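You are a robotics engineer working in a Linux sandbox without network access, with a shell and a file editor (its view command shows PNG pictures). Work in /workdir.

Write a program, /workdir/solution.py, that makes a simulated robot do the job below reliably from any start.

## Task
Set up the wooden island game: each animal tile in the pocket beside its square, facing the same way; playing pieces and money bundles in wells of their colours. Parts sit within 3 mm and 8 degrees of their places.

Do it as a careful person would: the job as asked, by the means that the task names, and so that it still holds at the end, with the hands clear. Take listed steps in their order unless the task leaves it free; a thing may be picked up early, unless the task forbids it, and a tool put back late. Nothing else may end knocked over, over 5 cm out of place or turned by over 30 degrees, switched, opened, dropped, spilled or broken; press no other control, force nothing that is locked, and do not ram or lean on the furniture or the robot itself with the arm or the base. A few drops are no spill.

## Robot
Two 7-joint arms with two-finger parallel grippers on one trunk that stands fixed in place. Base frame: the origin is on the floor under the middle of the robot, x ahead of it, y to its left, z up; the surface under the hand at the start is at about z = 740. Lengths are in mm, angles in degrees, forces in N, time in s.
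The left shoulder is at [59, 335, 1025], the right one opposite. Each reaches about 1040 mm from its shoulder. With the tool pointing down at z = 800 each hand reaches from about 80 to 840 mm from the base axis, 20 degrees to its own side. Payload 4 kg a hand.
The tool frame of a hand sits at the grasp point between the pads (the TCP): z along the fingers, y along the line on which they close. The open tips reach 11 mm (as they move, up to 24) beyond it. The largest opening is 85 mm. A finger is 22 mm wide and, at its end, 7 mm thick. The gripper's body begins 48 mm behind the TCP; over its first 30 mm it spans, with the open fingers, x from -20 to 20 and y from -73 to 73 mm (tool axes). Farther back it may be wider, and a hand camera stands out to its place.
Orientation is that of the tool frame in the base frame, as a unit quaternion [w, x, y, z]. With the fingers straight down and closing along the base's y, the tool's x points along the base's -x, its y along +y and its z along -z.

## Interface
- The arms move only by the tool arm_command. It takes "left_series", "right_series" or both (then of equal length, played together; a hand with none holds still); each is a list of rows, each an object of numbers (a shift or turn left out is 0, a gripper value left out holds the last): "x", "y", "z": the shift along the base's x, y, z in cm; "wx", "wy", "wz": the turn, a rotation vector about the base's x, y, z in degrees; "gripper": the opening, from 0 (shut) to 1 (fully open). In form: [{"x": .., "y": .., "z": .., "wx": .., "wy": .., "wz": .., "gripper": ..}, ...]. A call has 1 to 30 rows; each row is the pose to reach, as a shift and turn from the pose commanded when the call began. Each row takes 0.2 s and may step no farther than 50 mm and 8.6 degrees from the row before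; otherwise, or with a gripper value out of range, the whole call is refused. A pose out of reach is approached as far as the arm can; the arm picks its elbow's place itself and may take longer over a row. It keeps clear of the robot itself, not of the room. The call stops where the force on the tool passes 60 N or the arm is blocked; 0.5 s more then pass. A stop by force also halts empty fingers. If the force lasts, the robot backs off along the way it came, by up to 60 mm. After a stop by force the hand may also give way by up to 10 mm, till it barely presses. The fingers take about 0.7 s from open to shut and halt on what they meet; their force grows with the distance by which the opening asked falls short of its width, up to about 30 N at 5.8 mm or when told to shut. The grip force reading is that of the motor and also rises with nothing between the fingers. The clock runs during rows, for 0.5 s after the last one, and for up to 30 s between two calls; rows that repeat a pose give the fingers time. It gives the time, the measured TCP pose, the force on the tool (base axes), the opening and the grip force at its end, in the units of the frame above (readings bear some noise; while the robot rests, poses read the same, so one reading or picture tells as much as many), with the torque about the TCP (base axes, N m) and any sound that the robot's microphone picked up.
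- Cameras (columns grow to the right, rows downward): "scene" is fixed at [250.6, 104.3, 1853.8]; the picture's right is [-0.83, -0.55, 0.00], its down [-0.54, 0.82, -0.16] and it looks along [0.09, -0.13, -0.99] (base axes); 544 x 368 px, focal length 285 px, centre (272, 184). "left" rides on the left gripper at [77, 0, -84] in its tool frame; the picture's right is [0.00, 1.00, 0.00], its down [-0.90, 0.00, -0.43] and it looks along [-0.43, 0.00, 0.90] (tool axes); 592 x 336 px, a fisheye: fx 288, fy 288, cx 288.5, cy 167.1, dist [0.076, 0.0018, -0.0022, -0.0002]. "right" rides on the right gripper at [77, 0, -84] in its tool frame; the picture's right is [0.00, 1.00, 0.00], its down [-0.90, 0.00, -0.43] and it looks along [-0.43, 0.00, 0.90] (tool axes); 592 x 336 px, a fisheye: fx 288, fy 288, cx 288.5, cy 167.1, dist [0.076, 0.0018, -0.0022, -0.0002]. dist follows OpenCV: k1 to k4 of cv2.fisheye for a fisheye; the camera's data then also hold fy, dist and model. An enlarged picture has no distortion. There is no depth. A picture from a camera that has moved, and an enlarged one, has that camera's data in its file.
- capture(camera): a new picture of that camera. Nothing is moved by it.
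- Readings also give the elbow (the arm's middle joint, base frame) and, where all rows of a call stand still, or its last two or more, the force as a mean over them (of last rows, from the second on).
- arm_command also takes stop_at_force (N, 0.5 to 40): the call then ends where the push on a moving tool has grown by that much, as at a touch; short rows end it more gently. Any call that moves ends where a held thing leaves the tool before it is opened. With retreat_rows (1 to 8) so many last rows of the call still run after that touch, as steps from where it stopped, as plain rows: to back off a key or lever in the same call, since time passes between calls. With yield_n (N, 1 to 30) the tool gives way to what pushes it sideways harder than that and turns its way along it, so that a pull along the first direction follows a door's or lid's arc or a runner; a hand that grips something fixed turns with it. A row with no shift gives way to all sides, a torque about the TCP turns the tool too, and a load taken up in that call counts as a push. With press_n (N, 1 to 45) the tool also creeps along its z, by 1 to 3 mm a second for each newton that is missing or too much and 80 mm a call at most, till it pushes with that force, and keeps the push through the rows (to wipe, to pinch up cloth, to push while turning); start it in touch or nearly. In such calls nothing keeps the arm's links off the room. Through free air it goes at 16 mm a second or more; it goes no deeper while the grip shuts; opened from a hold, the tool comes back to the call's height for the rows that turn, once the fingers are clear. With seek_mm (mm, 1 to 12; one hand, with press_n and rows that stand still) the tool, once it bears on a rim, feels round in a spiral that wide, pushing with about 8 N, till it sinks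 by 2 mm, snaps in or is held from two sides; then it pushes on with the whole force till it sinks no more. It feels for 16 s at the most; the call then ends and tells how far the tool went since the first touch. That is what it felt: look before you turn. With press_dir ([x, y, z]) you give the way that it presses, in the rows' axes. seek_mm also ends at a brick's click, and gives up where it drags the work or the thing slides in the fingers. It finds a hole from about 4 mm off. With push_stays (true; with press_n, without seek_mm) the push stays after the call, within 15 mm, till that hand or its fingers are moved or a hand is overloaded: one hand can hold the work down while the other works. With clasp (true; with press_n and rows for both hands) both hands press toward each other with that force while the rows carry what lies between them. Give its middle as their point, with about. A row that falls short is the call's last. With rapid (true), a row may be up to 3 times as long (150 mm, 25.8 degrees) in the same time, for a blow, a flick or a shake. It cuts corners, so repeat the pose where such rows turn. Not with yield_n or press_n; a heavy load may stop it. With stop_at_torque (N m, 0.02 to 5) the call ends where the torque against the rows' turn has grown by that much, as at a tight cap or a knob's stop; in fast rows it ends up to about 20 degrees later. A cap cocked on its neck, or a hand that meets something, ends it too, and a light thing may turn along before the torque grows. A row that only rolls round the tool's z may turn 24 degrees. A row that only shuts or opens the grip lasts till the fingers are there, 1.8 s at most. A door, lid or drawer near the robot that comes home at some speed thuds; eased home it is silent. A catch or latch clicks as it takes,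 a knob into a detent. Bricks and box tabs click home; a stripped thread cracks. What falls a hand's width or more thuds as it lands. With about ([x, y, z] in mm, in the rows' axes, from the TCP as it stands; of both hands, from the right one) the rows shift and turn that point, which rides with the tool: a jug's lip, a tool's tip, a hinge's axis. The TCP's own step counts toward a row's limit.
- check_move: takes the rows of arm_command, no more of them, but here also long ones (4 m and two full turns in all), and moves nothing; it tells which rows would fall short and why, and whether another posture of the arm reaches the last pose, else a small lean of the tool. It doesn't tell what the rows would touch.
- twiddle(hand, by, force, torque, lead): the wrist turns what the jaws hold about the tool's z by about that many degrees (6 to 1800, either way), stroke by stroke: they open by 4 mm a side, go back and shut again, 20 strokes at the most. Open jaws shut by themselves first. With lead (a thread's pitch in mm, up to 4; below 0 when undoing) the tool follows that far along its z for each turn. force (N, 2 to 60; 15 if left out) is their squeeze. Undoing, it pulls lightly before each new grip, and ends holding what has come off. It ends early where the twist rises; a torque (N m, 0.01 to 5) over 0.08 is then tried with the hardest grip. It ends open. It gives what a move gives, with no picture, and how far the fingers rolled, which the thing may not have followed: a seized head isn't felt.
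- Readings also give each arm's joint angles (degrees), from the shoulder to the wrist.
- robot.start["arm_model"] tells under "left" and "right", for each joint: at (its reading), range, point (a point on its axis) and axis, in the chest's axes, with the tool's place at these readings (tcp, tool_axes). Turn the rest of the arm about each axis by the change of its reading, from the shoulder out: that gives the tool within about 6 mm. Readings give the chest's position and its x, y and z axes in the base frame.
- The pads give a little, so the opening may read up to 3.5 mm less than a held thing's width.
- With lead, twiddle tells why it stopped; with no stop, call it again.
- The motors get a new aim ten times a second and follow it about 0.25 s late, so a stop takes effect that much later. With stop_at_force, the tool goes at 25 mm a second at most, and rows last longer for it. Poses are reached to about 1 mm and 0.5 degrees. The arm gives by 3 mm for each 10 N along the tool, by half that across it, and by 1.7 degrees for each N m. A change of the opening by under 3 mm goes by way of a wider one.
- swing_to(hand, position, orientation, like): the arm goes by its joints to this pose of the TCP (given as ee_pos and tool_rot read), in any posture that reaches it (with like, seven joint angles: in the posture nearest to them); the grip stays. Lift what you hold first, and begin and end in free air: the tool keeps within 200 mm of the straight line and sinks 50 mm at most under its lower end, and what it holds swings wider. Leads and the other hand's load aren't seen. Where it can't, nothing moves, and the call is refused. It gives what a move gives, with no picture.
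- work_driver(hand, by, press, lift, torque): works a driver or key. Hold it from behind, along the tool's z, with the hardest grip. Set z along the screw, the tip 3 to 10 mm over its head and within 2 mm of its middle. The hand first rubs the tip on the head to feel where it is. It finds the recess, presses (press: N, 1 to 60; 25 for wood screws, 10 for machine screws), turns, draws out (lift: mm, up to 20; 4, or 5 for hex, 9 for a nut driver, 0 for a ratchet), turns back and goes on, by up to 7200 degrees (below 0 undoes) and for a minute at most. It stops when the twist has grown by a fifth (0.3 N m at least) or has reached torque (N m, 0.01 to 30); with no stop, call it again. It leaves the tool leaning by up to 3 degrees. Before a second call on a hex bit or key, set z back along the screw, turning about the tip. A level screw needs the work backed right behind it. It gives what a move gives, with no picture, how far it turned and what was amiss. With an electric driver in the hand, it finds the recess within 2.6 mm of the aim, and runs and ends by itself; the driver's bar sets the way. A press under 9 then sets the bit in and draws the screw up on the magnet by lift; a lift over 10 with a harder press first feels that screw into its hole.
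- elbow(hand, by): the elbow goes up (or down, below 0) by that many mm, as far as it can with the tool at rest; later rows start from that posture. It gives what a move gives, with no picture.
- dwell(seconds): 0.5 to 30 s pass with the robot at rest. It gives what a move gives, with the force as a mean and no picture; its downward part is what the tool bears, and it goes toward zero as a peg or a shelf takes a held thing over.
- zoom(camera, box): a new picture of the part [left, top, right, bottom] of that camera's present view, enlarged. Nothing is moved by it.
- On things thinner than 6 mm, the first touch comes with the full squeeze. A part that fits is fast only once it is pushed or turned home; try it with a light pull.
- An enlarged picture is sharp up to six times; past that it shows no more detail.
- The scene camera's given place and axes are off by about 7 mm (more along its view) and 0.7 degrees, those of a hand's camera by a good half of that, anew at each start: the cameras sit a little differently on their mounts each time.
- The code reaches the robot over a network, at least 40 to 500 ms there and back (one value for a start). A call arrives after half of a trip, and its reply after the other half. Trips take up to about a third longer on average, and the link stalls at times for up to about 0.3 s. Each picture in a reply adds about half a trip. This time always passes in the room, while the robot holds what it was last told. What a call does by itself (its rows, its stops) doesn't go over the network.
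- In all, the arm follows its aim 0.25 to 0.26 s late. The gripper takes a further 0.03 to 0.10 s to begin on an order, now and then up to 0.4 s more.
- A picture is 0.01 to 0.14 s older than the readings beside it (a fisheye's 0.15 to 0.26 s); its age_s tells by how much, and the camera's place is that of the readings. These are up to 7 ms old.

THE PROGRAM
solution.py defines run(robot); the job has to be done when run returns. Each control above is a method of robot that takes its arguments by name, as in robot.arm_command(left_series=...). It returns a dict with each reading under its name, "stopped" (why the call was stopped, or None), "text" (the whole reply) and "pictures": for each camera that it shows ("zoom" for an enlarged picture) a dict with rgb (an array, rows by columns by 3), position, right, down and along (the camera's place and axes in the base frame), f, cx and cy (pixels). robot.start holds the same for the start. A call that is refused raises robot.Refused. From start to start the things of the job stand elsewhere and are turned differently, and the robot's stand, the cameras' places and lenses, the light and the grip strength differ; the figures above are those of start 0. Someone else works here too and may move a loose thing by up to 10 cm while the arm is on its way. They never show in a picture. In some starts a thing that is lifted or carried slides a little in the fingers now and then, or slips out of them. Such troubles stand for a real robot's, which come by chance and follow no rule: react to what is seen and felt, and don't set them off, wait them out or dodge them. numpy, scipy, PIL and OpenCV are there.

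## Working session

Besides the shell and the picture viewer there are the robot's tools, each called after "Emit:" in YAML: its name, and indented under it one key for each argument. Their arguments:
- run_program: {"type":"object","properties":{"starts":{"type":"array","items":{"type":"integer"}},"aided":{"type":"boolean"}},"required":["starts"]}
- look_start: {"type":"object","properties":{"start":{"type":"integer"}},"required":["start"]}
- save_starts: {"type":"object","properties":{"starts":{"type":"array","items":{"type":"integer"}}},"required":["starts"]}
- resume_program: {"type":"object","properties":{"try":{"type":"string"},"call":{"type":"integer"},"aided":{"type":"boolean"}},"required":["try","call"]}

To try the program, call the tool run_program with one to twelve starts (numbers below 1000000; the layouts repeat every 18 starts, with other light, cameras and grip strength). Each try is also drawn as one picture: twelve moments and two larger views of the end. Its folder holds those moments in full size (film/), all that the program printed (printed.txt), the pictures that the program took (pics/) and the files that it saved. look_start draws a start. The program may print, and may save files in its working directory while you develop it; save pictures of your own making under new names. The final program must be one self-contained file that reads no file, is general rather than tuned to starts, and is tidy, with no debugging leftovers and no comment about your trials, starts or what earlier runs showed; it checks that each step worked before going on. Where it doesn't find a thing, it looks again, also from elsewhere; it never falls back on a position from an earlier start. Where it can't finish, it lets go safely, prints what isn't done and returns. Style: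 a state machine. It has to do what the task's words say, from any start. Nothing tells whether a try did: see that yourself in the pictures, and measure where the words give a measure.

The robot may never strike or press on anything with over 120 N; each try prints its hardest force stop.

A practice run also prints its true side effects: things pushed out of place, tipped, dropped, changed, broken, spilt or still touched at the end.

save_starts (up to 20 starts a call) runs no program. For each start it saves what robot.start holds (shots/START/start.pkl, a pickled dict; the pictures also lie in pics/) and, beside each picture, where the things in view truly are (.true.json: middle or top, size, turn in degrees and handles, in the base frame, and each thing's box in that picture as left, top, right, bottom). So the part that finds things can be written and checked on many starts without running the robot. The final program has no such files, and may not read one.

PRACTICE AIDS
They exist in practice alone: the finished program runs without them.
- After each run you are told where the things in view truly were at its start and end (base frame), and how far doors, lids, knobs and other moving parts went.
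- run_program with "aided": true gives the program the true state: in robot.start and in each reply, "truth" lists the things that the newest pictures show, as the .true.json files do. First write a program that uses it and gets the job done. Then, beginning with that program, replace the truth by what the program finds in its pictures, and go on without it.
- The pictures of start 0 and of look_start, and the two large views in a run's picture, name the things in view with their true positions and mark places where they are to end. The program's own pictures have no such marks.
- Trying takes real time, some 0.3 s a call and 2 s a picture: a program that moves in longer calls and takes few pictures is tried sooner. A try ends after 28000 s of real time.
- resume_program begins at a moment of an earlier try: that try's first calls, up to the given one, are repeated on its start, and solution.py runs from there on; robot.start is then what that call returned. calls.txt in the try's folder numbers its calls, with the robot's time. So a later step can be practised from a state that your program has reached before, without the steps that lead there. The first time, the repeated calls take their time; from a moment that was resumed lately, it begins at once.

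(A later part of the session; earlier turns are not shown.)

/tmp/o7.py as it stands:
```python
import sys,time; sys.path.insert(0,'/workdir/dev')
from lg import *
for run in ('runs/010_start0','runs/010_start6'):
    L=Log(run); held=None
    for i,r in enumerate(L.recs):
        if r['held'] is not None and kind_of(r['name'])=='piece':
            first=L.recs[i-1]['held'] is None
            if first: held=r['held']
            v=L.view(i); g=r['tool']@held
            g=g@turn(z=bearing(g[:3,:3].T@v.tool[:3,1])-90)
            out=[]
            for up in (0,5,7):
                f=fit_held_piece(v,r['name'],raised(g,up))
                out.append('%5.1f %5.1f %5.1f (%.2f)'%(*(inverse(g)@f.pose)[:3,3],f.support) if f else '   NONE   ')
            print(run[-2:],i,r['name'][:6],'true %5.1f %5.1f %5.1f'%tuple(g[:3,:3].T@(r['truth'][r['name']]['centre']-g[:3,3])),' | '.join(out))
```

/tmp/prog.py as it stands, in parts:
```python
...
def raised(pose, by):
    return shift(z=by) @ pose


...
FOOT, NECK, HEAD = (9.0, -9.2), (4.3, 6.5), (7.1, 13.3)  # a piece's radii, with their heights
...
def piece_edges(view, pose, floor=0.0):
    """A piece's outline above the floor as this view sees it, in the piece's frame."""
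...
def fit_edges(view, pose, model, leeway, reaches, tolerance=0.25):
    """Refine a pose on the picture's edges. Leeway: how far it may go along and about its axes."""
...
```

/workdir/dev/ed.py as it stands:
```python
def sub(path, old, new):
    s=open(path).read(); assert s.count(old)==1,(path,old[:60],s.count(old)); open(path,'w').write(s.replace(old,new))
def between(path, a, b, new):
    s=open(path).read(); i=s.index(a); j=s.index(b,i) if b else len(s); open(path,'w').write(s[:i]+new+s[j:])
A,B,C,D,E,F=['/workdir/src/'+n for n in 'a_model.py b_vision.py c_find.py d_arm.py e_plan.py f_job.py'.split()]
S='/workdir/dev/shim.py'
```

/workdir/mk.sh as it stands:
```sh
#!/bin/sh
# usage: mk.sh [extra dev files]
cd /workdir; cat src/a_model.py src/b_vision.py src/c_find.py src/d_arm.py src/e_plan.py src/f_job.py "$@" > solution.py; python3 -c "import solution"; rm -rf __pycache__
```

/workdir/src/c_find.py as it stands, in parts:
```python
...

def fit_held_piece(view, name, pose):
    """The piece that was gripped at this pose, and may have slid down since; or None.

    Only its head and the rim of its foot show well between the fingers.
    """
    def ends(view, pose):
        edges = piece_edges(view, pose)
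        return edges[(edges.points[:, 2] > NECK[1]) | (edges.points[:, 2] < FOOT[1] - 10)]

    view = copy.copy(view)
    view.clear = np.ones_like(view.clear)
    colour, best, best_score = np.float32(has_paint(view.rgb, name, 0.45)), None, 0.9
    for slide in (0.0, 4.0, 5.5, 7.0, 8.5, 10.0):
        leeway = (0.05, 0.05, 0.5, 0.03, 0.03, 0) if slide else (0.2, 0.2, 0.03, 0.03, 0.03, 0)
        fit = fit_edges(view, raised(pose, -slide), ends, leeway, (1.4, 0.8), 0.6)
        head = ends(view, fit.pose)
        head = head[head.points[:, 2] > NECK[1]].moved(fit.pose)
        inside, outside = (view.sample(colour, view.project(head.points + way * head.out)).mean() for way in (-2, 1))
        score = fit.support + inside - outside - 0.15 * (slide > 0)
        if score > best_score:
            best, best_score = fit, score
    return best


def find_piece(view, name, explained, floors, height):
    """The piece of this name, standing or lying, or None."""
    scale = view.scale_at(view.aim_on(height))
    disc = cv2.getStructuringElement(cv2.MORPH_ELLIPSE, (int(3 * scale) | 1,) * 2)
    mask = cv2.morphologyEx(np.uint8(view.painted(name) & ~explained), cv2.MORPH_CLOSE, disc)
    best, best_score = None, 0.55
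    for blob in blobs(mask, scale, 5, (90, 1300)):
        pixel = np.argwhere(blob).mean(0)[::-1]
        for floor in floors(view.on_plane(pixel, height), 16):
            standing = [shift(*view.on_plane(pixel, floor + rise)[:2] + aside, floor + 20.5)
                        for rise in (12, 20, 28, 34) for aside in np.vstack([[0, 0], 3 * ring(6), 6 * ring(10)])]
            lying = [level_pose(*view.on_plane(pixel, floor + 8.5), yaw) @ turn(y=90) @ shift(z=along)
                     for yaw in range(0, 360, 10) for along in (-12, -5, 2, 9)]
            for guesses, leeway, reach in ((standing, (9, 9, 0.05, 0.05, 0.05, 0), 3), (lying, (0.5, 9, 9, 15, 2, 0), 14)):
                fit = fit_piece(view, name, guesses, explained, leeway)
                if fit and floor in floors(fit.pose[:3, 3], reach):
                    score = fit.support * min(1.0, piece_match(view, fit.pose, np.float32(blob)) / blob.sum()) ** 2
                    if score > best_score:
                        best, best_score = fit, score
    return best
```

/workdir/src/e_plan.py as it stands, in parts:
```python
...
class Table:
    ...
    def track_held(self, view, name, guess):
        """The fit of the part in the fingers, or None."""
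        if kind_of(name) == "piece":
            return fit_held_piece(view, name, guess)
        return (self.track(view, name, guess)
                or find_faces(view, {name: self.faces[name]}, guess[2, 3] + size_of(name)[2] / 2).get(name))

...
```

```bash
cd /workdir; cat > /tmp/e1.py <<'EOF'
from ed import *
between(C,"def fit_held_piece(","def find_piece(",'''def fit_held_piece(view, pose):
    """The piece that was gripped at this pose, and may have slid down since; or None.

    Only its head and the rim of its foot show well between the fingers.
    """
    def ends(view, pose):
        edges = piece_edges(view, pose)
        return edges[(edges.points[:, 2] > NECK[1]) | (edges.points[:, 2] < FOOT[1] - 10)]

    view = copy.copy(view)
    view.clear = np.ones_like(view.clear)
    fit = fit_edges(view, pose, ends, (0.2, 0.2, 0.03, 0.03, 0.03, 0), (1.4, 0.8), 0.6)
    if fit.support < 0.8:
        slid = [fit_edges(view, raised(pose, -slide), ends, (0.05, 0.05, 0.5, 0.03, 0.03, 0), (1.4, 0.8), 0.6)
                for slide in np.arange(2.5, 11.0, 1.5)]
        fit = max([fit] + slid, key=lambda fit: fit.support)
    return fit if fit.support > 0.65 else None


''')
sub(E,"fit_held_piece(view, name, guess)","fit_held_piece(view, guess)")
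EOF
PYTHONPATH=dev python3 /tmp/e1.py; sed -i "s/fit_held_piece(v,r\['name'\],/fit_held_piece(v,/" /tmp/o7.py; python3 /tmp/o7.py | awk 'NR>20'; ./mk.sh dev/shim.py
```

```text
t0 82 yellow true  -0.8  -0.5  -0.0  -0.4   0.0  -0.0 (1.00) |  -0.2   0.0  -0.5 (1.00) |  -0.3   0.0  -0.3 (1.00)
t0 83 yellow true  -1.0  -0.1   0.8  -0.3  -0.1  -0.0 (1.00) |  -0.2  -0.0  -0.0 (1.00) |  -1.7   0.0   6.9 (0.85)
t6 54 yellow true  -0.7  -0.0   0.4   0.5  -0.0   0.0 (0.97) |  -0.0  -0.0   1.2 (0.99) |  -0.0  -0.0   0.7 (0.94)
t6 55 yellow true  -1.2   0.2   1.1   0.5   0.0   0.0 (0.99) |   0.1  -0.0   0.5 (0.99) |   0.3  -0.0   0.3 (0.99)
t6 56 yellow true  -0.7   0.2   0.5   0.1  -0.1  -0.0 (1.00) |  -0.1  -0.0   0.9 (1.00) |   0.0  -0.0   0.0 (1.00)
t6 57 yellow true  -1.4   0.1   1.2   0.4   0.1   0.0 (1.00) |  -0.1   0.0   0.6 (1.00) |  -0.1   0.0   0.7 (1.00)
t6 58 yellow true  -1.5   0.0  -6.8   0.5  -0.0  -8.7 (0.81) |   0.2  -0.0  -4.7 (0.75) |    NONE   
t6 59 yellow true  -1.1  -0.4  -6.9   1.4   0.0  -9.8 (0.80) |   0.7   0.0  -6.3 (0.75) |    NONE   
t6 60 yellow true  -1.2   0.2  -6.0   1.1  -0.1  -9.0 (0.81) |   0.6  -0.0  -5.7 (0.79) |    NONE   
t6 61 yellow true  -2.0  -0.0  -6.1   1.3  -0.1  -9.6 (0.79) |   0.4  -0.0  -4.9 (0.76) |    NONE   
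t6 62 yellow true  -1.6   0.3  -6.9   1.3  -0.1  -9.6 (0.77) |   0.7  -0.1  -5.9 (0.75) |    NONE   
t6 65 blue p true  -1.3  -0.2   1.0  -0.8  -0.4  -0.0 (0.98) |  -0.0  -0.0  -2.3 (0.82) |  -0.0  -0.0  -2.0 (0.82)
t6 69 red pl true   0.1   0.4   0.6  -0.1   0.1  -0.0 (0.88) |  -0.0   0.0   0.2 (0.97) |  -0.0   0.0  -0.3 (0.88)
t6 70 red pl true   0.0  -0.0   0.5  -0.1   0.2  -0.0 (0.99) |  -0.1   0.2  -0.1 (1.00) |   0.0   0.0  -0.2 (1.00)
t6 71 red pl true  -0.6   0.0   1.0   0.1   0.2   0.0 (1.00) |  -1.5   0.1   4.8 (0.88) |   0.0   0.0   0.1 (1.00)
t6 72 red pl true   0.3   0.7   0.7  -0.1   0.3  -0.0 (1.00) |   0.1   0.0  -0.2 (1.00) |   0.0   0.0  -0.0 (1.00)
t6 73 red pl true  -0.4  -0.3   0.8  -0.0   0.0  -0.0 (0.90) |  -1.6  -0.1   4.8 (0.88) |   0.4  -0.0  -0.5 (0.99)
t6 74 red pl true  -0.4  -0.3   0.3   0.0   0.3  -0.0 (0.99) |  -1.8   0.2   4.8 (0.87) |   0.0   0.0   0.2 (0.99)
t6 75 red pl true   0.4   0.4   0.3  -0.1   0.1  -0.0 (0.94) |  -1.8   0.0   4.8 (0.88) |  -0.0   0.0  -0.2 (1.00)
t6 76 red pl true  -0.2   0.2   0.5  -0.1   0.1  -0.0 (0.97) |   0.1   0.0  -0.6 (1.00) |  -0.0   0.0  -0.3 (1.00)
t6 77 red pl true  -0.0   0.1   1.0  -0.0   0.2  -0.0 (1.00) |  -1.7  -0.1   4.8 (0.84) |   0.0   0.0  -0.2 (1.00)
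t6 78 red pl true   0.3   0.3   0.2  -0.0   0.0  -0.0 (1.00) |   0.1   0.0  -0.4 (1.00) |   0.0   0.0  -0.3 (1.00)
t6 79 red pl true  -0.2  -0.0   0.3   0.1   0.4   0.0 (0.83) |  -0.2   0.0   0.8 (0.93) |   0.0   0.0  -0.0 (0.80)
t6 81 red pl true  -0.1   0.1   0.3  -0.1   0.1  -0.0 (0.99) |   0.0   0.0  -0.5 (1.00) |   0.0   0.0  -0.6 (1.00)
```

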